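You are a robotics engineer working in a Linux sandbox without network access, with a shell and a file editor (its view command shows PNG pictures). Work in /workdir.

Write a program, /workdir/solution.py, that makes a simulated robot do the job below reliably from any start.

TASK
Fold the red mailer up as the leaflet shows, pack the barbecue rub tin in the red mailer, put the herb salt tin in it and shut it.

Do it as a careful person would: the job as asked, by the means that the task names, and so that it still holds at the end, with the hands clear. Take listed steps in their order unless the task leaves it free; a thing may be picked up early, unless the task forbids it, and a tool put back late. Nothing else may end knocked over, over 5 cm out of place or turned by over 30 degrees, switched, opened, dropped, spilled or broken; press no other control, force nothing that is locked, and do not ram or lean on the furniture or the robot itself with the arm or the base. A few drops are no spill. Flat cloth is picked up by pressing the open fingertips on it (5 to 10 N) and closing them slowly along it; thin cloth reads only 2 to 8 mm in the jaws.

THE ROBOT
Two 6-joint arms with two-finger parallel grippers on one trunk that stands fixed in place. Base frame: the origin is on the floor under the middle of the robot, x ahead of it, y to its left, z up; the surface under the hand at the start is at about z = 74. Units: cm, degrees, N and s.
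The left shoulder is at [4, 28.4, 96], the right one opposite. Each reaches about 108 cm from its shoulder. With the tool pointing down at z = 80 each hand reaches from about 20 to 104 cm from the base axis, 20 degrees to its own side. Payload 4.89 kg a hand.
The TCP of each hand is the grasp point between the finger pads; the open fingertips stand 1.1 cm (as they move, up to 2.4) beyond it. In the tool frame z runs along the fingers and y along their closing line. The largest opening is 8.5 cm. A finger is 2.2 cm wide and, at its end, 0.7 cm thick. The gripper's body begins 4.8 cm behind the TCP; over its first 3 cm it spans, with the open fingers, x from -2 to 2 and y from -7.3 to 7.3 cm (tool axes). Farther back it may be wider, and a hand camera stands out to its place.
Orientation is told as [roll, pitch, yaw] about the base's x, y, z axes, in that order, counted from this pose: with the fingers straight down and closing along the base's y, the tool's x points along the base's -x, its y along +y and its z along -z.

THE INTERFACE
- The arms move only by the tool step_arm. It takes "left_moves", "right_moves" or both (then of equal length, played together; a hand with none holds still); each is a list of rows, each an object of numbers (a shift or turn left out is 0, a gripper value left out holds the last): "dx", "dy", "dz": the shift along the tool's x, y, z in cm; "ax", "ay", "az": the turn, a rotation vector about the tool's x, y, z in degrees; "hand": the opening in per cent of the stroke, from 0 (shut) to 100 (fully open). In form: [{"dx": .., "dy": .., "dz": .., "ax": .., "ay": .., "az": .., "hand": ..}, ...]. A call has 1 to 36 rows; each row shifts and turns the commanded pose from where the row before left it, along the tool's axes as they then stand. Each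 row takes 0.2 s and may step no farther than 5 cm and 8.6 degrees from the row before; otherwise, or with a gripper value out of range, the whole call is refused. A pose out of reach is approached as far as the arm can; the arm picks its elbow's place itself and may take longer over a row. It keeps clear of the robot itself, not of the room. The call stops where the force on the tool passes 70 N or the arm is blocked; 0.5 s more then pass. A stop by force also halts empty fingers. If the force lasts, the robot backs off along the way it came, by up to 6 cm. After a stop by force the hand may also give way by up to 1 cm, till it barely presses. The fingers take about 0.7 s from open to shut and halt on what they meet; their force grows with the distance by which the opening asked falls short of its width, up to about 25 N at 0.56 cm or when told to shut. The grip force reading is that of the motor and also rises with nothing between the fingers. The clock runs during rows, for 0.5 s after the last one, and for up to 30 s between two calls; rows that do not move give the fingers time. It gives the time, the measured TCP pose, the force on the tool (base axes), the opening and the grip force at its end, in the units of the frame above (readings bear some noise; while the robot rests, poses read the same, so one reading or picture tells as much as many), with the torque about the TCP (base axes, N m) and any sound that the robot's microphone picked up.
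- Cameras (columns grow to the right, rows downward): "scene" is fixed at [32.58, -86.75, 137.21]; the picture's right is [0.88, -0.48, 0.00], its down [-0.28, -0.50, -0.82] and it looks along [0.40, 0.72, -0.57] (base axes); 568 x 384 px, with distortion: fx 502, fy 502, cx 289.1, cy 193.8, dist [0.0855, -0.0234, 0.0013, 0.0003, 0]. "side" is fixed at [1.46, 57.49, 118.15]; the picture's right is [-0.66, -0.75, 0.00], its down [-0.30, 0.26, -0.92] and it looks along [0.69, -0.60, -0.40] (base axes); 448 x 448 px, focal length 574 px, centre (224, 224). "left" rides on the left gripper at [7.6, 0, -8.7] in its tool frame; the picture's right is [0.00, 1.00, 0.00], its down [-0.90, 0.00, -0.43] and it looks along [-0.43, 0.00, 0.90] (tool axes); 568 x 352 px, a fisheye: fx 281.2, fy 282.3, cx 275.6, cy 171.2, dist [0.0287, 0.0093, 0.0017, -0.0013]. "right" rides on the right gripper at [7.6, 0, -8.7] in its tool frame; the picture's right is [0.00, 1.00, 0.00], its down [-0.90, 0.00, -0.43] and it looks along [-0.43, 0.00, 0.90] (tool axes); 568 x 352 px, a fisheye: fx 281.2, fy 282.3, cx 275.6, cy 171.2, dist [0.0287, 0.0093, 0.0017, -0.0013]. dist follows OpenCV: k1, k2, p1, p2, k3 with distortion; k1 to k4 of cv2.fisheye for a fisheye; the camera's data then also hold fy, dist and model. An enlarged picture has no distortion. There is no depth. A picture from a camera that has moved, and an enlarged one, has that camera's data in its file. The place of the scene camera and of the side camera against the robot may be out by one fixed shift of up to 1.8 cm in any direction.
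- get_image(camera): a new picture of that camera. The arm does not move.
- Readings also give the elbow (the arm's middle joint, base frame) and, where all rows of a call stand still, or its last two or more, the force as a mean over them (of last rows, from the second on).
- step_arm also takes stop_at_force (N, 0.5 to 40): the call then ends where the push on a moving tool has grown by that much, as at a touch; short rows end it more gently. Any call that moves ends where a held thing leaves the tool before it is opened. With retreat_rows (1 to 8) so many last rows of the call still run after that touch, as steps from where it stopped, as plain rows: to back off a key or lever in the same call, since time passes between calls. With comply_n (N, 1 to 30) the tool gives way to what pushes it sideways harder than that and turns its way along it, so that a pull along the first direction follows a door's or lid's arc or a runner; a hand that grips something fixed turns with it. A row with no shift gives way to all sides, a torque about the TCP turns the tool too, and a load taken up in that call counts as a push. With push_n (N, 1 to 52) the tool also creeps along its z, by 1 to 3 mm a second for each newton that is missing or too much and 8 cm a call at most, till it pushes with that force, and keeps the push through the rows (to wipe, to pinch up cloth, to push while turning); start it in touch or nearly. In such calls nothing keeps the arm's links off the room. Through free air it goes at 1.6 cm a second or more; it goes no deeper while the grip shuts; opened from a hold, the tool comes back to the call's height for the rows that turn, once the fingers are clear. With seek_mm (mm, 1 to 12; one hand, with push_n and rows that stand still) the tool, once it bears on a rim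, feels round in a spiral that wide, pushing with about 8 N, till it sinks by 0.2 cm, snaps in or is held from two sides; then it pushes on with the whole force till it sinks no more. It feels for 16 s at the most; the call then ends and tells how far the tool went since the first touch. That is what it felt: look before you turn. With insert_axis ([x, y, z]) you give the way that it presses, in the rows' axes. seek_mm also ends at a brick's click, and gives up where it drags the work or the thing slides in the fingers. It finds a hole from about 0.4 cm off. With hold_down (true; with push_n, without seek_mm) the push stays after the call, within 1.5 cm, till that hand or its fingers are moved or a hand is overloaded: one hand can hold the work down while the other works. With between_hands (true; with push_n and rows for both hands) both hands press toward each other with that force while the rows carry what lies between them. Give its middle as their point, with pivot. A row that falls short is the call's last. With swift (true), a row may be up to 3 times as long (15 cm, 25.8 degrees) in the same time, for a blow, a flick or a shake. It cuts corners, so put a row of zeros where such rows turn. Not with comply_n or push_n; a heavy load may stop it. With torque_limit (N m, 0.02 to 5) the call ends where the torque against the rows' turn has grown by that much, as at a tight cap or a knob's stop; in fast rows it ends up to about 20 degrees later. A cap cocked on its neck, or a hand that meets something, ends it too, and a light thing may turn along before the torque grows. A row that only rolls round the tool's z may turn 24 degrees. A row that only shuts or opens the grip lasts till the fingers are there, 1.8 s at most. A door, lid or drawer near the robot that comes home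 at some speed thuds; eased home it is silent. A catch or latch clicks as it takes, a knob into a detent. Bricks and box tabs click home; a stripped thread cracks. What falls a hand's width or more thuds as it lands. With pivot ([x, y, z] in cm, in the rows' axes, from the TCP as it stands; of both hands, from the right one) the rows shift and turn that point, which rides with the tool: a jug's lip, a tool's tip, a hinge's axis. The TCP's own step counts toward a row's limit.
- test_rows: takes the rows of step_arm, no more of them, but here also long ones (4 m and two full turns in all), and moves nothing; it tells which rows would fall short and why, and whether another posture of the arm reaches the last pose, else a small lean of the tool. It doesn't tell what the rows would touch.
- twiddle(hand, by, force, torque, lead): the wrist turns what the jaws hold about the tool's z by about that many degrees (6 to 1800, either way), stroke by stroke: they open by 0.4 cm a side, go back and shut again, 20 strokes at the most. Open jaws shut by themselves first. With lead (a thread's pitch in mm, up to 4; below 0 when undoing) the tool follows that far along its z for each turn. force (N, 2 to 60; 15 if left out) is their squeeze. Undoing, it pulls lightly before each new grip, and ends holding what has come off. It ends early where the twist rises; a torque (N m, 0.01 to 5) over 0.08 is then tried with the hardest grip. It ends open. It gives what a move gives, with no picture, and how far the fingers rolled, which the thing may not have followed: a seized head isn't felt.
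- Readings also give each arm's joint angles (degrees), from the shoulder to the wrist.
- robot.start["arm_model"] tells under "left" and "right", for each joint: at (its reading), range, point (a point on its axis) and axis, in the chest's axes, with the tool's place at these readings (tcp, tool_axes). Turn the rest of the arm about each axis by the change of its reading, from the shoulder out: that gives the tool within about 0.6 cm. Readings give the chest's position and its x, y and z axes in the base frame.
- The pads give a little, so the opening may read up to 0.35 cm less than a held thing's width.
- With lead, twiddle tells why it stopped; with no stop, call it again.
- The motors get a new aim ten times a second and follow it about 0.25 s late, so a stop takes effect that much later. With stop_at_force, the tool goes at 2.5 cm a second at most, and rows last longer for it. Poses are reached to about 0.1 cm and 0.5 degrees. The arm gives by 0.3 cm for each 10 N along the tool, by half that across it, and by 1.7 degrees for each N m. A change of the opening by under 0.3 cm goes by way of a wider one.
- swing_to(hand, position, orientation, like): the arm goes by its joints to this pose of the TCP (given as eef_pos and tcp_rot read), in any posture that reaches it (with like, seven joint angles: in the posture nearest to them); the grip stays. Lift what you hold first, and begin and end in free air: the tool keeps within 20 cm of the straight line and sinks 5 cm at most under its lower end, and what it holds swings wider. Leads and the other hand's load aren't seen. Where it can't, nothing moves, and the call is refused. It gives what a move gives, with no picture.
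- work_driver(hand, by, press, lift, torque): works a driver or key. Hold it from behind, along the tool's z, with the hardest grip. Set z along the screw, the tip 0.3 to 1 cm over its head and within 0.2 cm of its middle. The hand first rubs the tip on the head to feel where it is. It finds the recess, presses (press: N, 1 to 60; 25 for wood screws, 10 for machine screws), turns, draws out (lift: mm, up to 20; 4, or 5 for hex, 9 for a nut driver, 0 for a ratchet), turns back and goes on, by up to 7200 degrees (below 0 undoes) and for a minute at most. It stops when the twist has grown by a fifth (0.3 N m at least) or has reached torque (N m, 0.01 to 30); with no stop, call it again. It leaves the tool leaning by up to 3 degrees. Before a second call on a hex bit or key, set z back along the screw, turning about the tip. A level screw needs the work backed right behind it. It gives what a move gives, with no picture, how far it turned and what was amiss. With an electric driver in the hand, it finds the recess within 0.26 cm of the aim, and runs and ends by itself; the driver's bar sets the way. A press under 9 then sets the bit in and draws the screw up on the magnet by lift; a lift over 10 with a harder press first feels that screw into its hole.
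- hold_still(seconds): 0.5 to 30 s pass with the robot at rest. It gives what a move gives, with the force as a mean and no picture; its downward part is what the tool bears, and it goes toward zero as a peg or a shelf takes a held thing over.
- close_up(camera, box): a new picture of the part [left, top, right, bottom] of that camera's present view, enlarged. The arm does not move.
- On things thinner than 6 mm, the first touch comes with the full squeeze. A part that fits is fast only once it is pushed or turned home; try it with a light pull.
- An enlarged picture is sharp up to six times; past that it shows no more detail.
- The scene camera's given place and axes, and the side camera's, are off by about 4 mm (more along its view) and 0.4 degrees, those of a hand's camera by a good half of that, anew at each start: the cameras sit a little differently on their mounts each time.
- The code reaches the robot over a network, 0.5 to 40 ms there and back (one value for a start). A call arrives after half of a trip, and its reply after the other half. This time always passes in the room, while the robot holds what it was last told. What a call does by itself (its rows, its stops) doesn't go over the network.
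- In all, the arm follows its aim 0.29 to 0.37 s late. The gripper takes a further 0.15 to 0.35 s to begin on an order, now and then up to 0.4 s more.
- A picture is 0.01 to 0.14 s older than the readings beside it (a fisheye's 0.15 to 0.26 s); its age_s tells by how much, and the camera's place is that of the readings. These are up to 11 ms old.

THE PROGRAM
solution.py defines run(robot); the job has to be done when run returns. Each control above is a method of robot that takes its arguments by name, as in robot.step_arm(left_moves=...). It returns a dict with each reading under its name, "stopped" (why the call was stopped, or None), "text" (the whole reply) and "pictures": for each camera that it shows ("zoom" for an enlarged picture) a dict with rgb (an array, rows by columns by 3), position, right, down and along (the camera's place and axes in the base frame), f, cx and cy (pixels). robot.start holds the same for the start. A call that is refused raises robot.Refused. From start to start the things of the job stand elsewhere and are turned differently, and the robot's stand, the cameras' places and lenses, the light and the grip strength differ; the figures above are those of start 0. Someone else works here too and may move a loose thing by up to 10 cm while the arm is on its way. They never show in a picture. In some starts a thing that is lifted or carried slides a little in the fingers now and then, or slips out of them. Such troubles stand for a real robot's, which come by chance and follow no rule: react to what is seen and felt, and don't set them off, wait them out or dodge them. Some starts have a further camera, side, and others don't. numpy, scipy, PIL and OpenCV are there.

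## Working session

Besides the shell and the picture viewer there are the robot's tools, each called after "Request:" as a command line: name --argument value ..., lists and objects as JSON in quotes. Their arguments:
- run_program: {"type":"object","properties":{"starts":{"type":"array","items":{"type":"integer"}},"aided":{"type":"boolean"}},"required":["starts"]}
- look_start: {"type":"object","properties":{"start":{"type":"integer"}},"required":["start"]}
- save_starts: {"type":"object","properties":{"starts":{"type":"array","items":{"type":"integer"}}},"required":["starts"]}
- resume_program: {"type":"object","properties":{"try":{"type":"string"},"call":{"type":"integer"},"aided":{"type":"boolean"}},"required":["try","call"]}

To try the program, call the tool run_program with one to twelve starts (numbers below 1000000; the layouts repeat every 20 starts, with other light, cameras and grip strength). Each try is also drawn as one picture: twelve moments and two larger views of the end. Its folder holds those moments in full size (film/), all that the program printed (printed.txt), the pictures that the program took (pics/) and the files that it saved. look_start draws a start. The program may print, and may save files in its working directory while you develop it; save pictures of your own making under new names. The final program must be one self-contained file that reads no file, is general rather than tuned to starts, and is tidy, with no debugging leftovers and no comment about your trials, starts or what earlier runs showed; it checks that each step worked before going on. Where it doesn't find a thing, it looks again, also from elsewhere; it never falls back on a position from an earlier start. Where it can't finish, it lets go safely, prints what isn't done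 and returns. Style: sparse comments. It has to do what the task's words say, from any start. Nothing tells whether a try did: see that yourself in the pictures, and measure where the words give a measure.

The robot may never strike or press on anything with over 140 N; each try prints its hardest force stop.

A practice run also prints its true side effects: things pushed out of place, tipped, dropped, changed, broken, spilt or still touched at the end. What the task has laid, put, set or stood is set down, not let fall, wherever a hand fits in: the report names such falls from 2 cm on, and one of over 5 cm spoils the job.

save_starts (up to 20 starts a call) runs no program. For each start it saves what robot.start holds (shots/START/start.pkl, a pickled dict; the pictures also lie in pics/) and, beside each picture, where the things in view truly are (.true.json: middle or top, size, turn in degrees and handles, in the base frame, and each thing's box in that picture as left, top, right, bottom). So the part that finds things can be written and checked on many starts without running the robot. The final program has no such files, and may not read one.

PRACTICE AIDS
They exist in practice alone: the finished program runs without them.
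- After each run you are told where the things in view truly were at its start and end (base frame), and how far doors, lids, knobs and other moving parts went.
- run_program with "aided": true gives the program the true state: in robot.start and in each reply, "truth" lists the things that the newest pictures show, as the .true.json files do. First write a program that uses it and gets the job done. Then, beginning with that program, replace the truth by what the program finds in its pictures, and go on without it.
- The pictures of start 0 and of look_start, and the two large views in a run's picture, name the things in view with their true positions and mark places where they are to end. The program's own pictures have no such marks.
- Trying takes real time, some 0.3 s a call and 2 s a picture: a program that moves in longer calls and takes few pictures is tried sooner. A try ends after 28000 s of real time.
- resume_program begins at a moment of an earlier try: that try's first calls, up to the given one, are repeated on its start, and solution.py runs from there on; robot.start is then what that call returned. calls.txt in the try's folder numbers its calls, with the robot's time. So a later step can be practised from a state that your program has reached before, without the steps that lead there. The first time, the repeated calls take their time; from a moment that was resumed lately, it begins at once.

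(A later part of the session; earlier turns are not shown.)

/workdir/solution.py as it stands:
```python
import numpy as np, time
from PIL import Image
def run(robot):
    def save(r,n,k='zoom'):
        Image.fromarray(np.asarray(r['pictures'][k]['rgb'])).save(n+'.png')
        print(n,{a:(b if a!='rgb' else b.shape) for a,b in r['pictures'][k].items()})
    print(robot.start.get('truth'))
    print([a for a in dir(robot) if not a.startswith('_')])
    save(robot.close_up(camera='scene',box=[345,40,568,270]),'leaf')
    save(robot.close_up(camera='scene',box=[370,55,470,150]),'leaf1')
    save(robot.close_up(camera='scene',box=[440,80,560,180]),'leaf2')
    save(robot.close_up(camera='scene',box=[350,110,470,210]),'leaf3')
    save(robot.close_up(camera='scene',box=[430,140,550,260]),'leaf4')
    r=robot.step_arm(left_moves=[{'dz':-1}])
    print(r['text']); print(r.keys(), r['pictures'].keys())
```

```bash
cd /workdir; ls -R runs/002_start12; head -c 6000 runs/002_start12/printed.txt; cat runs/002_start12/calls.txt; cd runs/002_start12; python3 - <<'E'
from PIL import Image
im=Image.new('RGB',(568*2,383*2))
for i in range(4): im.paste(Image.open(f'leaf{i+1}.png'),((i%2)*568,(i//2)*383))
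im=im.resize((1704,1149),Image.LANCZOS); im.save('/workdir/pics/leaf.png')
Image.open('leaf.png').resize((1420,957),Image.LANCZOS).save('/workdir/pics/leaf0.png')
E
```

```text
runs/002_start12:
calls.txt
film
film.png
leaf.png
leaf1.png
leaf2.png
leaf3.png
leaf4.png
pics
printed.txt
solution.py

runs/002_start12/film:
00_0s.png
01_0s.png
02_0s.png
03_0s.png
04_0s.png
05_0s.png
06_2s.png
07_2s.png
08_2s.png
09_2s.png
10_2s.png
11_2s.png

runs/002_start12/pics:
000_left.json
000_left.png
000_right.json
000_right.png
000_scene.json
000_scene.png
000_side.json
000_side.png
001_zoom.json
001_zoom.png
002_zoom.json
002_zoom.png
003_zoom.json
003_zoom.png
004_zoom.json
004_zoom.png
005_zoom.json
005_zoom.png
[{'name': 'red mailer', 'centre': [64.1, 4.4, 74.1], 'size': [20.6, 11.3, 0.3], 'yaw': -28.0, 'tilt': 0, 'foot_top_z': [74.0, 74.3]}, {'name': 'barbecue rub tin', 'centre': [55.7, 38.9, 74.9], 'size': [8.4, 5.4, 1.9], 'yaw': -158.0, 'tilt': 0, 'foot_top_z': [74.0, 75.9]}, {'name': 'red mailer inside', 'top': [64.3, 4.8, 74.3], 'size': [16.2, 8.6], 'yaw': -28.0}, {'name': 'herb salt tin', 'centre': [64.3, -36.7, 74.9], 'size': [8.4, 5.4, 1.9], 'yaw': 97.0, 'tilt': 0, 'foot_top_z': [74.0, 75.9]}, {'name': 'red mailer left lid wing', 'centre': [62.2, 25.2, 74.1], 'handles': [[60.7, 27.3, 74.1]], 'moves': 'turns', 'axis': [0.47, 0.88, 0.0], 'pivot': [64.1, 24.0, 74.1], 'now': 0.0, 'shut_open': [90.0, 0.0]}, {'name': 'red mailer right front ear', 'centre': [71.1, -9.1, 74.1], 'handles': [[73.0, -9.7, 74.1]], 'moves': 'turns', 'axis': [-0.47, -0.88, 0.0], 'pivot': [68.8, -8.1, 74.1], 'now': -0.0, 'shut_open': [90.0, 0.0]}, {'name': 'red mailer left back ear', 'centre': [57.2, 17.9, 74.1], 'handles': [[55.3, 18.5, 74.1]], 'moves': 'turns', 'axis': [0.47, 0.88, 0.0], 'pivot': [59.5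, 16.9, 74.1], 'now': 0.0, 'shut_open': [90.0, 0.0]}, {'name': 'red mailer tuck flap', 'centre': [76.2, 27.1, 74.1], 'handles': [[77.2, 28.9, 74.1]], 'moves': 'turns', 'axis': [0.88, -0.47, 0.0], 'pivot': [74.9, 24.6, 74.1], 'now': -0.0, 'shut_open': [90.0, 0.0]}, {'name': 'red mailer lid', 'centre': [72.3, 19.8, 74.1], 'moves': 'turns', 'axis': [0.88, -0.47, 0.0], 'pivot': [69.7, 14.9, 74.1], 'now': -0.0, 'shut_open': [90.0, 0.0]}, {'name': 'red mailer front wall', 'centre': [60.0, -3.3, 74.1], 'moves': 'turns', 'axis': [-0.88, 0.47, 0.0], 'pivot': [61.5, -0.6, 74.1], 'now': 0.0, 'shut_open': [90.0, 0.0]}, {'name': 'red mailer left inner wall', 'centre': [46.1, 14.0, 74.1], 'handles': [[44.1, 15.1, 74.1]], 'moves': 'turns', 'axis': [0.47, 0.88, 0.0], 'pivot': [48.8, 12.5, 74.1], 'now': -0.0, 'shut_open': [90.0, 0.0]}, {'name': 'red mailer left wall top', 'centre': [49.1, 12.4, 74.1], 'moves': 'turns', 'axis': [0.47, 0.88, 0.0], 'pivot': [49.4, 12.2, 74.1], 'now': -0.0, 'shut_open': [90.0, 0.0]}, {'name': 'red mailer back wall', 'centre': [68.3, 12.2, 74.1], 'moves': 'turns', 'axis': [0.88, -0.47, 0.0], 'pivot': [66.8, 9.4, 74.1], 'now': -0.0, 'shut_open': [90.0, 0.0]}, {'name': 'red mailer left outer wall', 'centre': [52.2, 10.8, 74.1], 'moves': 'turns', 'axis': [0.47, 0.88, 0.0], 'pivot': [55.0, 9.3, 74.1], 'now': -0.0, 'shut_open': [90.0, 0.0]}, {'name': 'red mailer right outer wall', 'centre': [76.0, -2.0, 74.1], 'moves': 'turns', 'axis': [-0.47, -0.88, 0.0], 'pivot': [73.2, -0.5, 74.1], 'now': -0.0, 'shut_open': [90.0, 0.0]}, {'name': 'red mailer right wall top', 'centre': [79.1, -3.6, 74.1], 'moves': 'turns', 'axis': [-0.47, -0.88, 0.0], 'pivot': [78.8, -3.4, 74.1], 'now': 0.0, 'shut_open': [90.0, 0.0]}]
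['Refused', 'start']
leaf {'position': array([ 23.23, -81.08, 142.59]), 'right': array([ 0.7859, -0.6183,  0.    ]), 'down': array([-0.3828, -0.4865, -0.7854]), 'along': array([ 0.4856,  0.6172, -0.619 ]), 'f': 802.9, 'cx': 91.1, 'cy': 255.6, 'age_s': 0.061, 'rgb': (383, 568, 3)}
leaf1 {'position': array([ 23.23, -81.08, 142.59]), 'right': array([ 0.7859, -0.6183,  0.    ]), 'down': array([-0.3828, -0.4865, -0.7854]), 'along': array([ 0.4856,  0.6172, -0.619 ]), 'f': 1945.2, 'cx': -242.0, 'cy': 559.0, 'age_s': 0.091, 'rgb': (383, 568, 3)}
leaf2 {'position': array([ 23.23, -81.08, 142.59]), 'right': array([ 0.7859, -0.6183,  0.    ]), 'down': array([-0.3828, -0.4865, -0.7854]), 'along': array([ 0.4856,  0.6172, -0.619 ]), 'f': 1854.1, 'cx': -516.6, 'cy': 435.7, 'age_s': 0.081, 'rgb': (383, 568, 3)}
leaf3 {'position': array([ 23.23, -81.08, 142.59]), 'right': array([ 0.7859, -0.6183,  0.    ]), 'down': array([-0.3828, -0.4865, -0.7854]), 'along': array([ 0.4856,  0.6172, -0.619 ]), 'f': 1839.2, 'cx': -175.8, 'cy': 320.8, 'age_s': 0.074, 'rgb': (383, 568, 3)}
leaf4 {'position': array([ 23.23, -81.08, 142.59]), 'right': array([ 0.7859, -0.6183,  0.    ]), 'down': array([-0.3828, -0.4865, -0.7854]), 'along': array([ 0.4856,  0.6172, -0.619 ]), 'f': 1541.5, 'cx': -347.6, 'cy': 172.0, 'age_s': 0.077, 'rgb': (383, 568, 3)}
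t: 1.9
left_eef_pos: [58.82, 34.47, 104.4]
left_tcp_rot: [0.0, 0.0, 0.0]
left_wrist_force: [0.2, 0.1, 0.4]
left_wrist_torque: [0.02, 0.01, -0.03]
left_grip_width: 8.54
left_gripper_force: 0.0
left_joint angles: [-6.5, 4.9, 0.0, 99.5, 104.4, 90.0, -6.4]
left_elbow: [9.8, 41.67, 138.52]
right_eef_pos: [61.92, -29.83, 98.2]
right_tcp_rot: [0.0, 0.0, 0.0]
right_wrist_force: [-0.4, 0.5, 0.6]
right_wrist_torque: [-0.01, -0.02, 0.0]
right_grip_width: 8.51
right_gripper_force: 0.0
right_joint angles: [-1.3, 12.8, 0.0, 99.7, 112.5, 90.0, -1.3]
right_elbow: [15.25, -41.47, 137.48]
left joints allow a turn about the tool's z of: [160.0, -180.0]
chest position: [0.01, -0.02, 96.0]
chest axes: [[1.0, 0.0, 0.0], [0.0, 1.0, 0.0], [0.0, 0.0, 1.0]]
dict_keys(['stopped', 'text', 't', 'left_eef_pos', 'left_tcp_rot', 'left_wrist_force', 'left_wrist_torque', 'left_grip_width', 'left_gripper_force', 'left_joint angles', 'left_elbow', 'right_eef_pos', 'right_tcp_rot', 'right_wrist_force', 'right_wrist_torque', 'right_grip_width', 'right_gripper_force', 'right_joint angles', 'right_elbow', "left joints allow a turn about the tool's z of", 'chest position', 'chest axes', 'truth', 'pictures']) dict_keys([])
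1 0.1 s close_up
2 0.3 s close_up
3 0.5 s close_up
4 0.7 s close_up
5 0.8 s close_up
6 1.9 s step_arm
```

View /workdir/pics/leaf0.png

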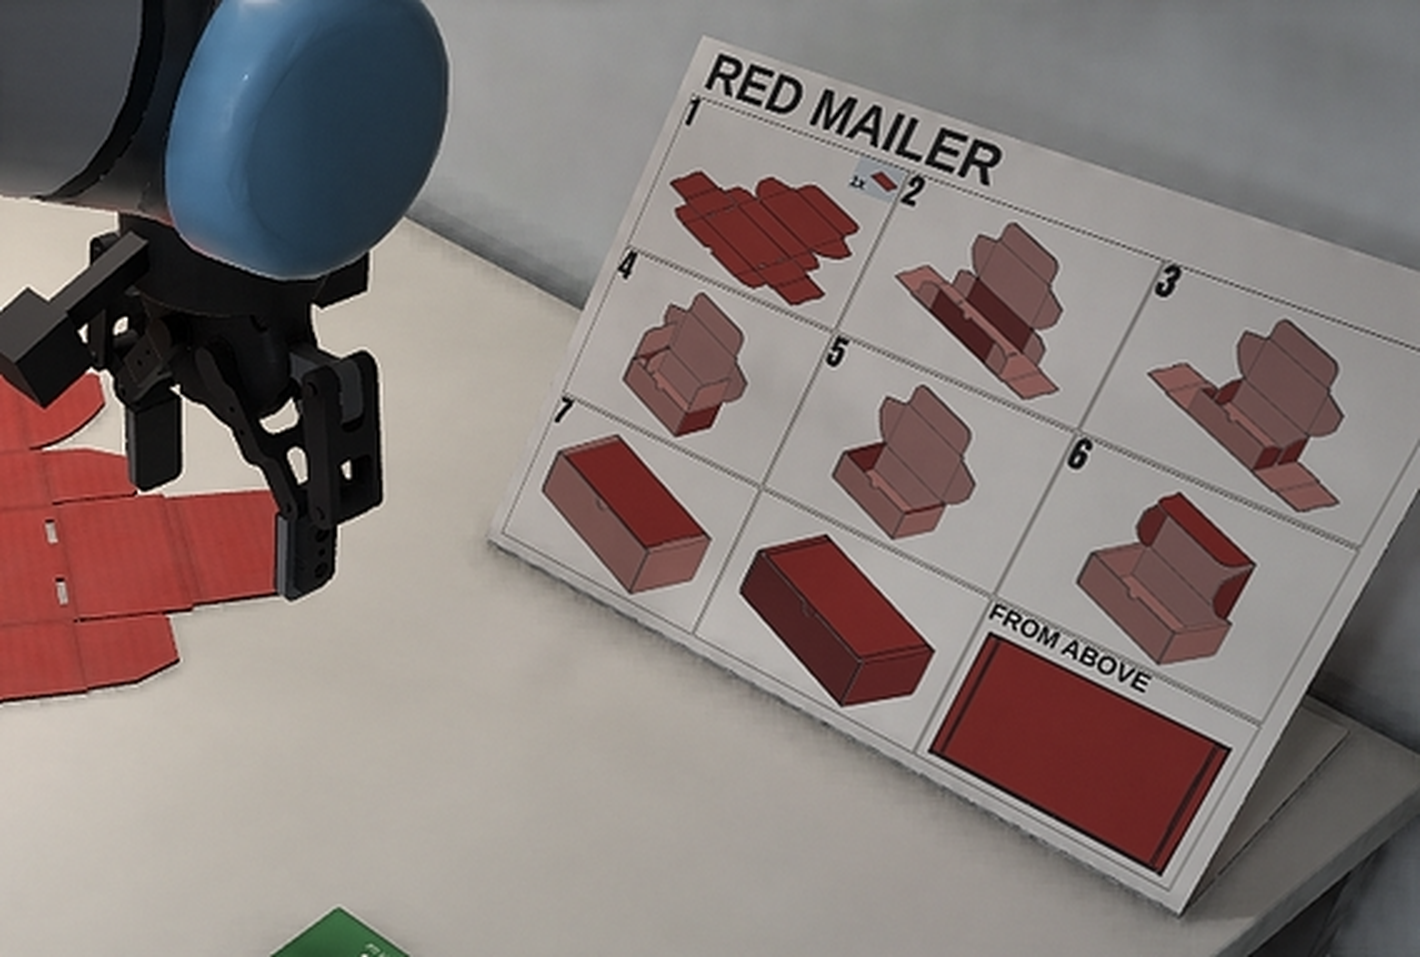

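View /workdir/pics/leaf.png

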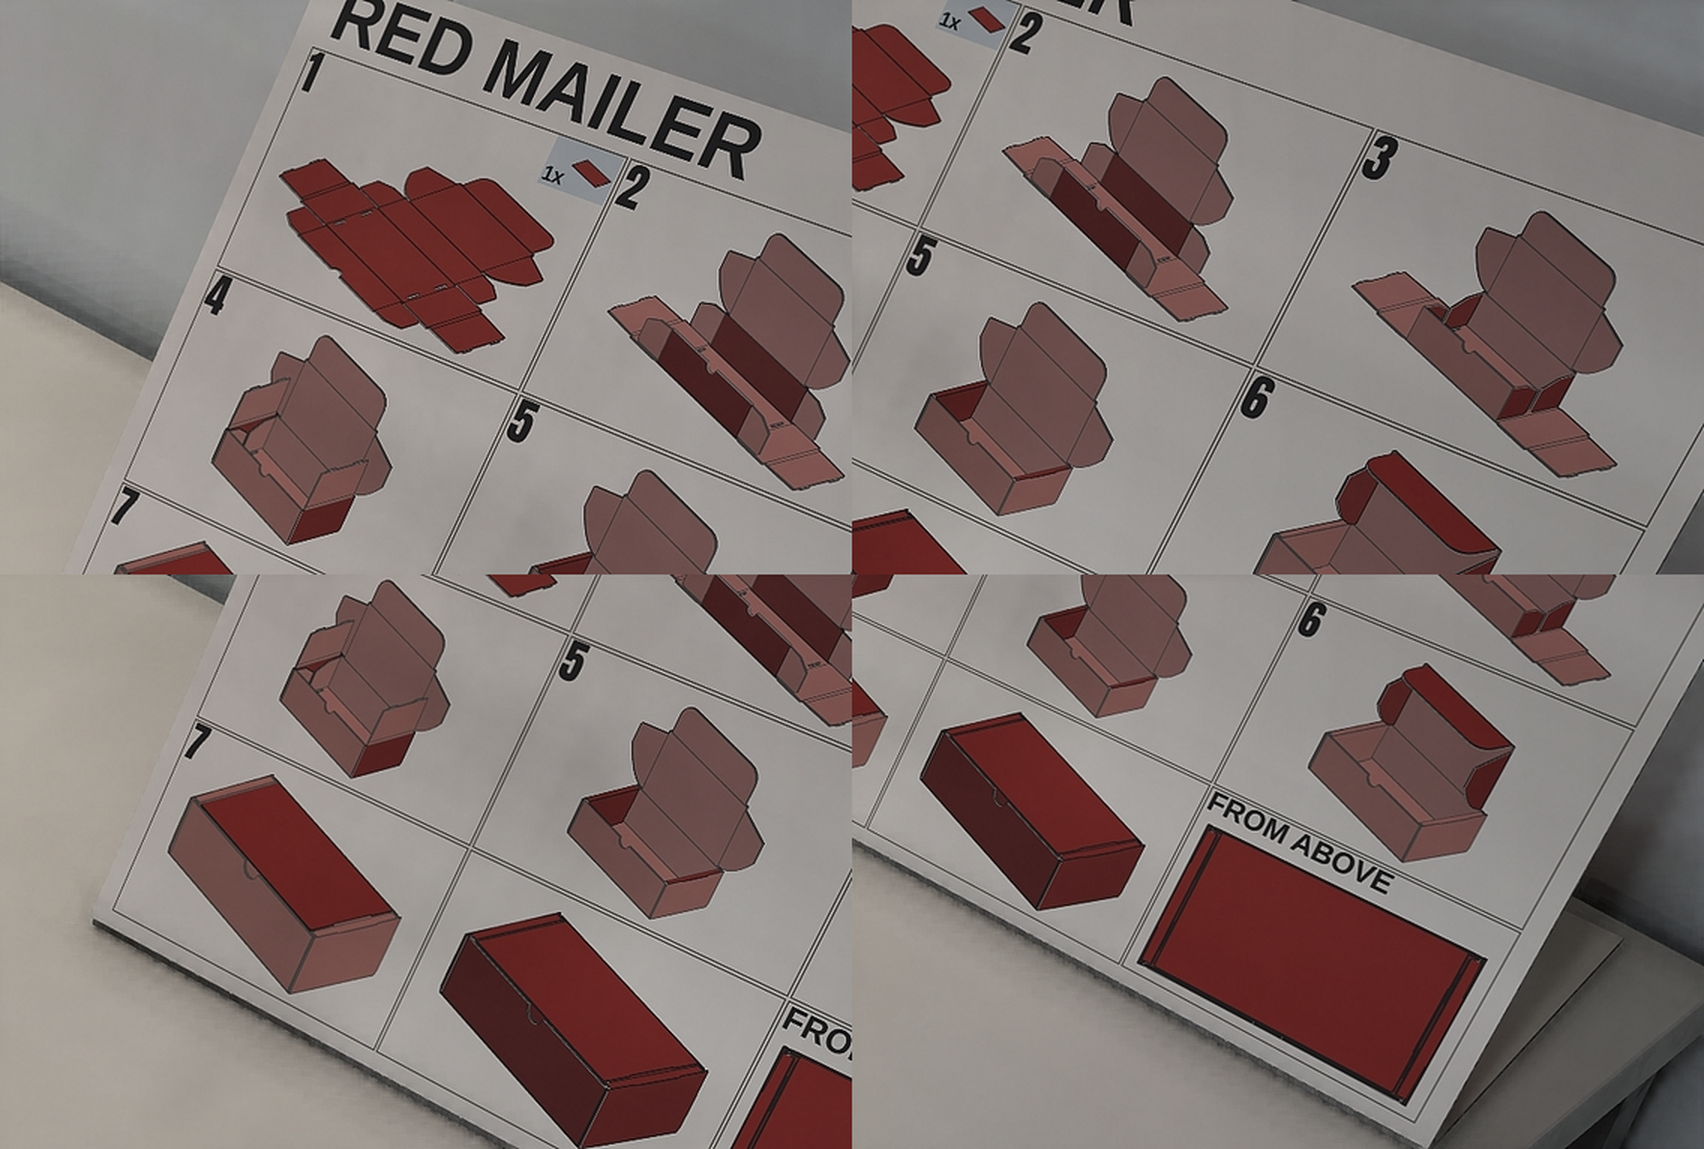

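```bash
cd /workdir; which gcc g++ cc clang; python3 -c "
import numpy,scipy,cv2,PIL;print(numpy.__version__,scipy.__version__,cv2.__version__,PIL.__version__)
try:
    import matplotlib; print('mpl')
except Exception as e: print(e)
"; python3 - <<'E'
import json,numpy as np,collections
acc=collections.defaultdict(list)
for s in range(20):
    T={}
    for c in ['scene','left','right','side']:
        try: d=json.load(open(f'shots/{s}/pics/000_{c}.true.json'))
        except: continue
        for t in d['things']: T[t['name']]=t
    m=T['red mailer']; c=np.array(m['centre'][:2])
    a=np.radians(m['yaw'])
    R=np.array([[np.cos(a),np.sin(a)],[-np.sin(a),np.cos(a)]])
    for k,t in T.items():
        if 'pivot' in t:
            acc[k].append(np.r_[R@(np.array(t['pivot'][:2])-c),R@(np.array(t['centre'][:2])-c),R@(np.array(t.get('handles',[t['centre']])[0][:2])-c)])
    for k in T:
        if 'mailer leaflet' in k or 'pusher' in k: print(s,T[k])
for k,v in sorted(acc.items()): print(k,len(v),np.round(np.mean(v,0),2))
import pickle
for s in range(20):
    d=pickle.load(open(f'shots/{s}/start.pkl','rb'))
    print(s,d['left_eef_pos'],d['right_eef_pos'],d['left_tcp_rot'],d['chest position'],list(d['pictures']),d['pictures']['left']['rgb'].shape,d['pictures']['left']['f'],d['pictures']['scene']['position'])
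E
```

```text
2.3.5 1.16.1 4.12.0 12.3.0
No module named 'matplotlib'
2 {'name': 'pusher', 'centre': [60.5, 65.0, 78.0], 'size': [4.6, 4.6, 8.0], 'yaw': -96.0, 'tilt': 0, 'foot_top_z': [74.0, 82.0]}
3 {'name': 'mailer leaflet', 'centre': [93.4, -41.6, 87.3], 'size': [42.0, 19.3, 26.5], 'yaw': -90.0, 'tilt': 0, 'foot_top_z': [74.0, 100.5], 'box': [115, 101, 257, 238]}
7 {'name': 'mailer leaflet', 'centre': [105.1, -17.3, 87.3], 'size': [42.0, 19.3, 26.5], 'yaw': -93.0, 'tilt': 0, 'foot_top_z': [74.0, 100.5], 'box': [303, 131, 448, 339]}
17 {'name': 'mailer leaflet', 'centre': [95.9, -24.1, 87.3], 'size': [42.0, 19.3, 26.5], 'yaw': -96.0, 'tilt': 0, 'foot_top_z': [74.0, 100.5], 'box': [0, 48, 125, 232]}
red mailer back wall 13 [0.03 5.66 0.02 8.83 0.02 8.83]
red mailer front wall 17 [ 0.   -5.66 -0.01 -8.78 -0.01 -8.78]
red mailer left back ear 14 [ -9.98   8.87 -12.48   8.68 -14.43   8.29]
red mailer left front ear 15 [-10.    -8.87 -12.51  -8.65 -14.46  -8.27]
red mailer left inner wall 16 [-1.731e+01  1.000e-02 -2.040e+01  2.000e-02 -2.273e+01  1.000e-02]
red mailer left lid wing 16 [ -9.14  17.31 -11.47  17.5  -13.75  18.66]
red mailer left outer wall 16 [-10.33   0.02 -13.5    0.   -13.5    0.  ]
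red mailer left wall top 16 [-1.662e+01  1.000e-02 -1.698e+01  1.000e-02 -1.698e+01  1.000e-02]
red mailer lid 14 [ 0.05 11.94  0.07 17.44  0.07 17.44]
red mailer right back ear 13 [ 9.99  8.85 12.51  8.68 14.44  8.28]
red mailer right front ear 16 [ 9.99 -8.88 12.49 -8.67 14.45 -8.29]
red mailer right inner wall 14 [ 1.732e+01 -0.000e+00  2.042e+01 -1.000e-02  2.273e+01 -1.000e-02]
red mailer right lid wing 11 [ 9.24 17.26 11.56 17.46 13.84 18.59]
red mailer right outer wall 16 [ 1.034e+01 -2.000e-02  1.350e+01 -1.000e-02  1.350e+01 -1.000e-02]
red mailer right wall top 16 [ 1.663e+01 -1.000e-02  1.698e+01 -2.000e-02  1.698e+01 -2.000e-02]
red mailer tuck flap 12 [ 0.1  22.91  0.11 25.73  0.11 27.73]
0 [66.8, 19.4, 101.73] [58.27, -26.56, 99.6] [0.0, 0.0, 0.0] [-0.0, 0.0, 95.99] ['scene', 'right', 'left', 'side'] (352, 568, 3) 281.2 [ 32.58 -86.75 137.21]
1 [54.43, 13.31, 104.7] [59.89, -33.09, 100.68] [0.0, 0.0, 0.1] [0.01, -0.0, 96.0] ['scene', 'right', 'left', 'side'] (352, 568, 3) 281.2 [ -9.73 -87.52 157.93]
2 [59.19, 41.97, 100.1] [55.13, -10.19, 107.15] [0.0, 0.0, 0.0] [-0.02, -0.0, 96.01] ['scene', 'right', 'left', 'side'] (352, 568, 3) 281.2 [ 17.09 -69.35 156.55]
3 [52.33, 20.1, 98.15] [68.11, -33.16, 104.41] [0.0, 0.0, 0.0] [0.0, 0.01, 96.01] ['scene', 'right', 'left', 'side'] (352, 568, 3) 281.2 [ 46.75 -95.24 139.79]
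4 [65.87, 32.4, 104.77] [65.59, -23.72, 99.82] [0.0, 0.0, 0.0] [-0.01, 0.01, 95.99] ['scene', 'right', 'left', 'side'] (352, 568, 3) 281.2 [ 45.79 -86.66 144.53]
5 [60.06, 30.64, 105.57] [63.3, -23.74, 101.92] [0.0, 0.0, 0.0] [-0.02, 0.01, 96.0] ['scene', 'right', 'left', 'side'] (352, 568, 3) 281.2 [ 62.6  -84.2  144.23]
6 [61.16, 16.88, 107.86] [56.73, -48.09, 98.39] [0.0, 0.0, 0.0] [-0.01, 0.0, 96.0] ['scene', 'right', 'left', 'side'] (352, 568, 3) 281.2 [ 27.23  30.4  161.64]
7 [61.49, 27.93, 108.13] [71.07, -25.73, 100.84] [0.0, 0.0, 0.0] [0.01, 0.0, 96.03] ['scene', 'right', 'left', 'side'] (352, 568, 3) 281.2 [ 88.88  73.72 142.65]
8 [53.38, 30.41, 106.08] [53.47, -16.89, 106.94] [0.0, 0.0, 0.0] [-0.01, 0.01, 96.0] ['scene', 'right', 'left', 'side'] (352, 568, 3) 281.2 [ 59.18 -77.6  147.31]
9 [64.22, 20.0, 100.95] [50.09, -33.17, 98.76] [0.0, 0.0, 0.0] [-0.01, 0.01, 96.0] ['scene', 'right', 'left', 'side'] (352, 568, 3) 281.2 [ 62.09 -62.49 165.08]
10 [55.03, 10.68, 105.55] [61.9, -42.07, 103.85] [0.0, 0.0, 0.0] [0.01, 0.01, 96.0] ['scene', 'right', 'left', 'side'] (352, 568, 3) 281.2 [ 67.8   52.33 155.41]
11 [68.09, 43.52, 104.52] [58.76, -24.83, 106.08] [0.0, 0.0, 0.0] [-0.01, 0.01, 96.02] ['scene', 'right', 'left', 'side'] (352, 568, 3) 281.2 [   7.29 -112.88  188.71]
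12 [58.8, 34.52, 103.33] [61.93, -29.8, 98.21] [0.0, 0.0, 0.0] [0.01, -0.02, 96.0] ['scene', 'right', 'left', 'side'] (352, 568, 3) 281.2 [ 23.23 -81.08 142.59]
13 [56.24, 19.07, 105.22] [59.04, -32.56, 97.78] [0.0, 0.0, 0.1] [0.02, 0.0, 96.0] ['scene', 'right', 'left', 'side'] (352, 568, 3) 281.2 [ 31.74 -42.99 168.72]
14 [61.35, 36.07, 99.43] [54.59, -12.76, 98.15] [0.0, 0.0, 0.0] [0.0, 0.01, 95.99] ['scene', 'right', 'left', 'side'] (352, 568, 3) 281.2 [ 31.47 -74.85 136.08]
15 [55.86, 36.54, 104.55] [54.9, -11.27, 105.38] [0.0, 0.0, 0.0] [-0.02, -0.01, 95.97] ['scene', 'right', 'left', 'side'] (352, 568, 3) 281.2 [-14.44  75.16 179.22]
16 [52.45, 19.79, 103.63] [57.52, -20.53, 107.97] [0.0, 0.0, 0.0] [0.02, 0.01, 95.99] ['scene', 'right', 'left', 'side'] (352, 568, 3) 281.2 [ 44.92 -82.42 162.7 ]
17 [51.34, 22.49, 100.45] [66.81, -39.03, 100.44] [0.0, 0.0, 0.0] [-0.02, -0.01, 96.01] ['scene', 'right', 'left', 'side'] (352, 568, 3) 281.2 [  7.83 -63.3  142.18]
18 [60.92, 22.6, 101.94] [56.75, -31.66, 105.35] [0.0, 0.0, 0.0] [0.01, -0.01, 95.98] ['scene', 'right', 'left', 'side'] (352, 568, 3) 281.2 [ -17.42 -123.89  185.32]
19 [63.19, 29.12, 101.34] [53.76, -31.48, 103.79] [0.0, 0.0, 0.0] [0.02, -0.02, 96.0] ['scene', 'right', 'left', 'side'] (352, 568, 3) 281.2 [ 65.17 -85.23 143.52]which: no gcc in (/usr/local/sbin:/usr/local/bin:/usr/sbin:/usr/bin:/sbin:/bin)
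which: no g++ in (/usr/local/sbin:/usr/local/bin:/usr/sbin:/usr/bin:/sbin:/bin)
which: no cc in (/usr/local/sbin:/usr/local/bin:/usr/sbin:/usr/bin:/sbin:/bin)
which: no clang in (/usr/local/sbin:/usr/local/bin:/usr/sbin:/usr/bin:/sbin:/bin)
```

```bash
mkdir -p /workdir/dev; cd /workdir; cat > dev/lib0.py <<'E'
import numpy as np, cv2, pickle
from PIL import Image
from scipy.spatial.transform import Rotation as Rot
np.set_printoptions(precision=2,suppress=True,linewidth=150)
R0=np.diag([-1.,1.,-1.])
def rot(axis,deg):
    a=np.asarray(axis,float); return Rot.from_rotvec(a/np.linalg.norm(a)*np.radians(deg)).as_matrix()
X,Y,Z=np.eye(3)
def V(*a): return np.array(a,float)
def unit(v): v=np.asarray(v,float); return v/np.linalg.norm(v)
def frame(z,x):
    z=unit(z); x=unit(x-z*(x@z)); return np.column_stack([x,np.cross(z,x),z])
class Bot:
    def __init__(s,robot):
        s.r=robot; s.last=robot.start; s.T={}; s.n=0; s.note(robot.start)
    def note(s,r):
        if 'left_eef_pos' in r: s.last=r
        for t in r.get('truth') or []: s.T[t['name'].replace('red mailer ','')]=t
        return r
    def pose(s,h):
        return np.array(s.last[h+'_eef_pos'],float), Rot.from_euler('xyz',s.last[h+'_tcp_rot'],degrees=True).as_matrix()@R0
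    def force(s,h): return np.array(s.last[h+'_wrist_force'],float)
    def shot(s,cam,name=None,box=None):
        r=s.note(s.r.close_up(camera=cam,box=box) if box else s.r.get_image(camera=cam))
        p=r['pictures']['zoom' if box else cam]
        if name:
            pickle.dump(p,open(name+'.pkl','wb')); Image.fromarray(np.asarray(p['rgb'])).save(name+'.png')
        return p
    def go(s,left=None,right=None,step=3.,turn=7.,**kw):
        W={h:w for h,w in (('left',left),('right',right)) if w is not None}
        W={h:(w if isinstance(w,list) else [w]) for h,w in W.items()}
        cur={h:s.pose(h) for h in W}; rows={h:[] for h in W}
        for i in range(len(next(iter(W.values())))):
            n=1
            for h in W:
                p,R=W[h][i][:2]
                n=max(n,np.ceil(np.linalg.norm(p-cur[h][0])/step),np.ceil(np.degrees(Rot.from_matrix(cur[h][1].T@R).magnitude())/turn))
            for h in W:
                p,R=W[h][i][:2]; p0,Ra=cur[h]; rv=Rot.from_matrix(Ra.T@R).as_rotvec()/n
                for k in range(int(n)):
                    d=Ra.T@(p-p0)/n; a=np.degrees(rv)
                    row=dict(zip(['dx','dy','dz','ax','ay','az'],map(float,np.r_[d,a])))
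                    if len(W[h][i])>2: row['hand']=float(W[h][i][2])
                    rows[h].append(row); Ra=Ra@Rot.from_rotvec(rv).as_matrix()
                cur[h]=(p,R)
        N=len(next(iter(rows.values())))
        for i in range(0,N,36):
            r=s.note(s.r.step_arm(**{h+'_moves':rows[h][i:i+36] for h in W},**kw)); s.n+=1
            if r['stopped']: break
        return r
    def show(s,tag=''):
        L=s.last
        print(tag,'t',L['t'],*[f"{h[0]} {s.pose(h)[0]} F{s.force(h)} w{L[h+'_grip_width']}" for h in('left','right')],L['stopped'] or '')
E
cat > dev/e1.py <<'E'
def run(robot):
    b=Bot(robot)
    m=b.T['red mailer']; c=np.array(m['centre']); M=rot(Z,m['yaw'])
    b.go(left=(V(50,50,105),R0)); b.show()
    Rc=rot(Y,25.5)@R0
    for i,(u,v) in enumerate([(0,0),(0,19),(13,0),(-13,0)]):
        cam=c+M@V(u,v,27)
        R=M@rot(Z,90)@Rc
        b.go(right=(cam-R@V(7.6,0,-8.7),R)); b.show(); print(cam-R@V(7.6,0,-8.7))
        b.go(right=(cam-R@V(7.6,0,-8.7),R)); b.show()
        b.shot('right',f'top{i}')
        b.shot('right',f'topz{i}',[276-150,171-93,276+150,171+93])
    print(b.last['text'])
    for k,hand in enumerate([100,50,0]):
      for j,yaw in enumerate([0,90]):
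        sc=robot.start['pictures']['scene']
        al=np.array(sc['along']); P=np.array(sc['position'])+al*62
        P=V(55,-40,108)
        d=unit(P-np.array(sc['position']))
        R=frame(-Z+d*d[2],(-d if j==0 else np.cross(d,Z)))
        b.go(right=(P,R,hand)); b.go(right=[(P,R,hand)]*5); b.show()
        q=P-R@V(0,0,6)-sc['position']; x=q@sc['right']/(q@sc['along'])*sc['f']+sc['cx']; y=q@sc['down']/(q@sc['along'])*sc['f']+sc['cy']
        p=b.shot('scene',f'g{k}{j}',[int(x-120),int(y-90),int(x+120),int(y+90)])
        pickle.dump(b.pose('right'),open(f'gp{k}{j}.pkl','wb'))
E
cat dev/lib0.py dev/e1.py > solution.py
```

```text
(no output)
```

Request:
run_program --starts '[12]' --aided true

```text
start 12: the program ran to its end; ended at 47 s after 35 calls; force stops 0; side effects: none; picture: runs/003_start12/film.png
truly, at the start (base frame, cm): red mailer middle [64.1, 4.4, 74.1], turned -28.0 degrees; barbecue rub tin middle [55.7, 38.9, 74.9], turned -158.0 degrees; red mailer inside top [64.3, 4.8, 74.3], turned -28.0 degrees; herb salt tin middle [64.3, -36.7, 74.9], turned 97.0 degrees; red mailer left lid wing middle [62.2, 25.2, 74.1], turned to 0.0 degrees (shut 90.0, open 0.0); red mailer right front ear middle [71.1, -9.1, 74.1], turned to -0.0 degrees (shut 90.0, open 0.0); red mailer left back ear middle [57.2, 17.9, 74.1], turned to 0.0 degrees (shut 90.0, open 0.0); red mailer tuck flap middle [76.2, 27.1, 74.1], turned to -0.0 degrees (shut 90.0, open 0.0); red mailer lid middle [72.3, 19.8, 74.1], turned to -0.0 degrees (shut 90.0, open 0.0); red mailer front wall middle [60.0, -3.3, 74.1], turned to 0.0 degrees (shut 90.0, open 0.0); red mailer left inner wall middle [46.1, 14.0, 74.1], turned to -0.0 degrees (shut 90.0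, open 0.0); red mailer left wall top middle [49.1, 12.4, 74.1], turned to -0.0 degrees (shut 90.0, open 0.0); red mailer back wall middle [68.3, 12.2, 74.1], turned to -0.0 degrees (shut 90.0, open 0.0); red mailer left outer wall middle [52.2, 10.8, 74.1], turned to -0.0 degrees (shut 90.0, open 0.0); red mailer right outer wall middle [76.0, -2.0, 74.1], turned to -0.0 degrees (shut 90.0, open 0.0); red mailer right wall top middle [79.1, -3.6, 74.1], turned to 0.0 degrees (shut 90.0, open 0.0)
truly, at the end (base frame, cm): red mailer middle [64.1, 4.4, 74.1], turned -28.0 degrees; barbecue rub tin middle [55.7, 38.9, 74.9], turned -158.0 degrees; red mailer inside top [64.3, 4.8, 74.3], turned -28.0 degrees; herb salt tin middle [64.3, -36.7, 74.9], turned 97.0 degrees; red mailer left lid wing middle [62.2, 25.2, 74.1], turned to 0.0 degrees (shut 90.0, open 0.0)
truly, parts that move: red mailer left lid wing turns from 90 (shut) to 0 (open) degrees: 0 at the start, 0 to 0 on the way, 0 at the end; red mailer right front ear turns from 90 (shut) to 0 (open) degrees: -0 at the start, -0 to -0 on the way, -0 at the end; red mailer left back ear turns from 90 (shut) to 0 (open) degrees: 0 at the start, 0 to 0 on the way, 0 at the end; red mailer tuck flap turns from 90 (shut) to 0 (open) degrees: -0 at the start, -0 to -0 on the way, -0 at the end; red mailer lid turns from 90 (shut) to 0 (open) degrees: -0 at the start, -0 to -0 on the way, -0 at the end; red mailer front wall turns from 90 (shut) to 0 (open) degrees: 0 at the start, 0 to 0 on the way, 0 at the end; red mailer left inner wall turns from 90 (shut) to 0 (open) degrees: -0 at the start, -0 to -0 on the way, -0 at the end; red mailer left wall top turns from 90 (shut) to 0 (open) degrees: -0 at the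 start, -0 to -0 on the way, -0 at the end
 t 2.0 l [ 49.9   50.08 104.96] F[0.2 0.2 0.5] w8.54 r [ 61.93 -29.8   98.21] F[-0.4  0.6  0.6] w8.51 
 t 5.3 l [ 49.92  50.19 104.98] F[-0.2  0.1 -0.9] w8.54 r [65.65  7.16 89.96] F[-0.3  0.5 -0.7] w8.51 
[65.56  7.15 89.98]
 t 6.2 l [ 49.95  50.13 104.99] F[ 0.9 -0.3  0.1] w8.54 r [65.52  7.12 90.05] F[0.2 0.9 0.5] w8.51 
 t 7.8 l [ 49.91  50.14 105.03] F[ 0.3 -0.6  0.6] w8.54 r [66.8   9.73 90.02] F[-0.4  0.2  1.2] w8.51 
[74.48 23.93 89.98]
 t 8.7 l [ 49.92  50.14 105.02] F[ 0.6 -0.1  0. ] w8.54 r [66.79  9.82 89.94] F[ 0.2 -0.3  0.2] w8.51 
 t 10.4 l [ 49.92  50.14 105.02] F[-0.2 -0.1  0. ] w8.54 r [68.72  7.91 89.83] F[-0.5 -0.6  0. ] w8.51 
[77.04  1.05 89.98]
 t 11.3 l [ 49.91  50.14 105.02] F[-1.2  0.5  0.1] w8.54 r [70.    6.62 89.84] F[0.6 0.  0.3] w8.51 
 t 13.6 l [ 49.9   50.15 105.02] F[-1.6 -0.1  0.3] w8.54 r [53.97 13.24 90.07] F[0.4 0.3 1. ] w8.51 
[54.08 13.25 89.98]
 t 14.5 l [ 49.92  50.14 105.02] F[ 0.4 -0.3  0.1] w8.54 r [54.03 13.35 89.98] F[-0.7 -0.4 -0.4] w8.51 
t: 14.5
left_eef_pos: [49.92, 50.14, 105.02]
left_tcp_rot: [0.0, 0.0, 0.0]
left_wrist_force: [0.4, -0.3, 0.1]
left_wrist_torque: [-0.01, -0.01, 0.01]
left_grip_width: 8.54
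left_gripper_force: 0.1
left_joint angles: [-28.0, -7.5, 0.0, 110.7, 103.2, 90.0, -27.9]
left_elbow: [1.14, 38.96, 137.83]
right_eef_pos: [54.03, 13.35, 89.98]
right_tcp_rot: [-0.1, 25.7, 61.8]
right_wrist_force: [-0.7, -0.4, -0.4]
right_wrist_torque: [0.01, 0.04, 0.0]
right_grip_width: 8.51
right_gripper_force: 0.1
right_joint angles: [41.5, 54.1, 0.0, 43.2, 73.1, 98.8, -18.5]
right_elbow: [31.48, -18.72, 121.0]
right joints allow a turn about the tool's z of: [190.0, -150.0]
chest position: [0.01, -0.02, 96.0]
chest axes: [[1.0, 0.0, 0.0], [0.0, 1.0, 0.0], [0.0, 0.0, 1.0]]
 t 21.2 l [ 49.91  50.15 105.02] F[0.1 0.8 0.2] w8.54 r [ 55.05 -39.96 107.95] F[-0.4  0.   0.3] w8.51 
 t 26.3 l [ 49.92  50.14 105.02] F[-0.4  0.   0.7] w8.54 r [ 54.97 -39.98 108.11] F[ 0.7  0.3 -0.4] w8.51 
 t 31.5 l [ 49.92  50.14 105.02] F[-0.6 -0.2  0.3] w8.54 r [ 54.98 -40.02 107.98] F[ 0.1 -0.1  0.4] w4.27 
 t 36.7 l [ 49.92  50.14 105.02] F[ 0.1 -0.3  0.4] w8.54 r [ 54.97 -40.02 108.07] F[-0.1 -0.3  1.2] w4.27 
 t 41.9 l [ 49.92  50.14 105.02] F[-0.4 -0.7 -0.1] w8.54 r [ 54.97 -40.02 108.01] F[ 0.3 -0.2  0.4] w0.0 
 t 47.0 l [ 49.92  50.14 105.02] F[ 0.4  0.7 -0.1] w8.54 r [ 54.9  -40.02 107.97] F[ 0.2  0.4 -0.3] w0.0
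```

```bash
cd /workdir; cat > dev/cam.py <<'E'
import numpy as np, cv2, pickle
def project(p,P):
    q=np.asarray(P,float)-np.asarray(p['position'])
    x,y,z=q@np.asarray(p['right']),q@np.asarray(p['down']),q@np.asarray(p['along'])
    m=p.get('model'); fy=p.get('fy',p['f'])
    if m=='fisheye':
        r=np.hypot(x,y)+1e-9; t=np.arctan2(r,z); k=p['dist']; t2=t*t
        d=t*(1+t2*(k[0]+t2*(k[1]+t2*(k[2]+t2*k[3]))))/r; a,b=x*d,y*d
    else:
        z=np.maximum(z,1e-3); a,b=x/z,y/z
        if m=='radial':
            k1,k2,p1,p2,k3=p['dist']; r2=np.minimum(a*a+b*b,2); g=1+r2*(k1+r2*(k2+r2*k3))
            a,b=a*g+2*p1*a*b+p2*(r2+2*a*a),b*g+p1*(r2+2*b*b)+2*p2*a*b
    return np.stack([p['f']*a+p['cx'],fy*b+p['cy']],-1)
def ortho(p,o,u,v,ur,vr,s):
    U,Vv=np.meshgrid(np.arange(ur[0],ur[1],1/s),np.arange(vr[1],vr[0],-1/s))
    P=np.asarray(o)+U[...,None]*u+Vv[...,None]*v
    m=project(p,P).astype(np.float32)
    return cv2.remap(np.asarray(p['rgb']),m[...,0],m[...,1],cv2.INTER_CUBIC)
def grid(im,ur,vr,s,step=2):
    im=im.copy(); o=im.copy()
    for a in range(int(np.ceil(ur[0])),int(ur[1])+1):
        if a%step==0:
            x=int(round((a-ur[0])*s)); cv2.line(o,(x,0),(x,im.shape[0]),(0,255,255),1); cv2.putText(im,str(a),(x+2,12),0,.4,(0,0,255)); cv2.putText(o,str(a),(x+2,12),0,.4,(0,0,255))
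    for a in range(int(np.ceil(vr[0])),int(vr[1])+1):
        if a%step==0:
            y=int(round((vr[1]-a)*s)); cv2.line(o,(0,y),(im.shape[1],y),(0,255,255),1); cv2.putText(im,str(a),(2,y-2),0,.4,(0,0,255)); cv2.putText(o,str(a),(2,y-2),0,.4,(0,0,255))
    return cv2.addWeighted(im,.75,o,.25,0)
E
python3 - <<'E'
import sys; sys.path.insert(0,'dev')
from cam import *
from PIL import Image
a=np.radians(-28); u=np.array([np.cos(a),np.sin(a),0]); v=np.array([-np.sin(a),np.cos(a),0])
D='runs/003_start12/'
p=pickle.load(open(D+'top0.pkl','rb'))
Image.fromarray(grid(ortho(p,[64.1,4.4,74.3],u,v,(-26,26),(-14,30),22),(-26,26),(-14,30),22)).save('pics/o1.png')
p=pickle.load(open(D+'topz3.pkl','rb'))
Image.fromarray(grid(ortho(p,[64.1,4.4,74.3],u,v,(-25,-5),(-13,13),40),(-25,-5),(-13,13),40,1)).save('pics/o2.png')
from scipy.spatial.transform import Rotation as Rot
ims=[]
for j in range(2):
  row=[]
  for k in range(3):
    p=pickle.load(open(D+f'g{k}{j}.pkl','rb')); P,R=pickle.load(open(D+f'gp{k}{j}.pkl','rb'))
    im=ortho(p,P,R[:,1-j],-R[:,2],(-10,10),(-4,19),26)
    im=(255*(im/255.)**.55).astype(np.uint8)
    row.append(grid(im,(-10,10),(-4,19),26))
  ims.append(np.hstack(row))
Image.fromarray(np.vstack(ims)).save('pics/g.png')
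E
```

```text
(no output)
```

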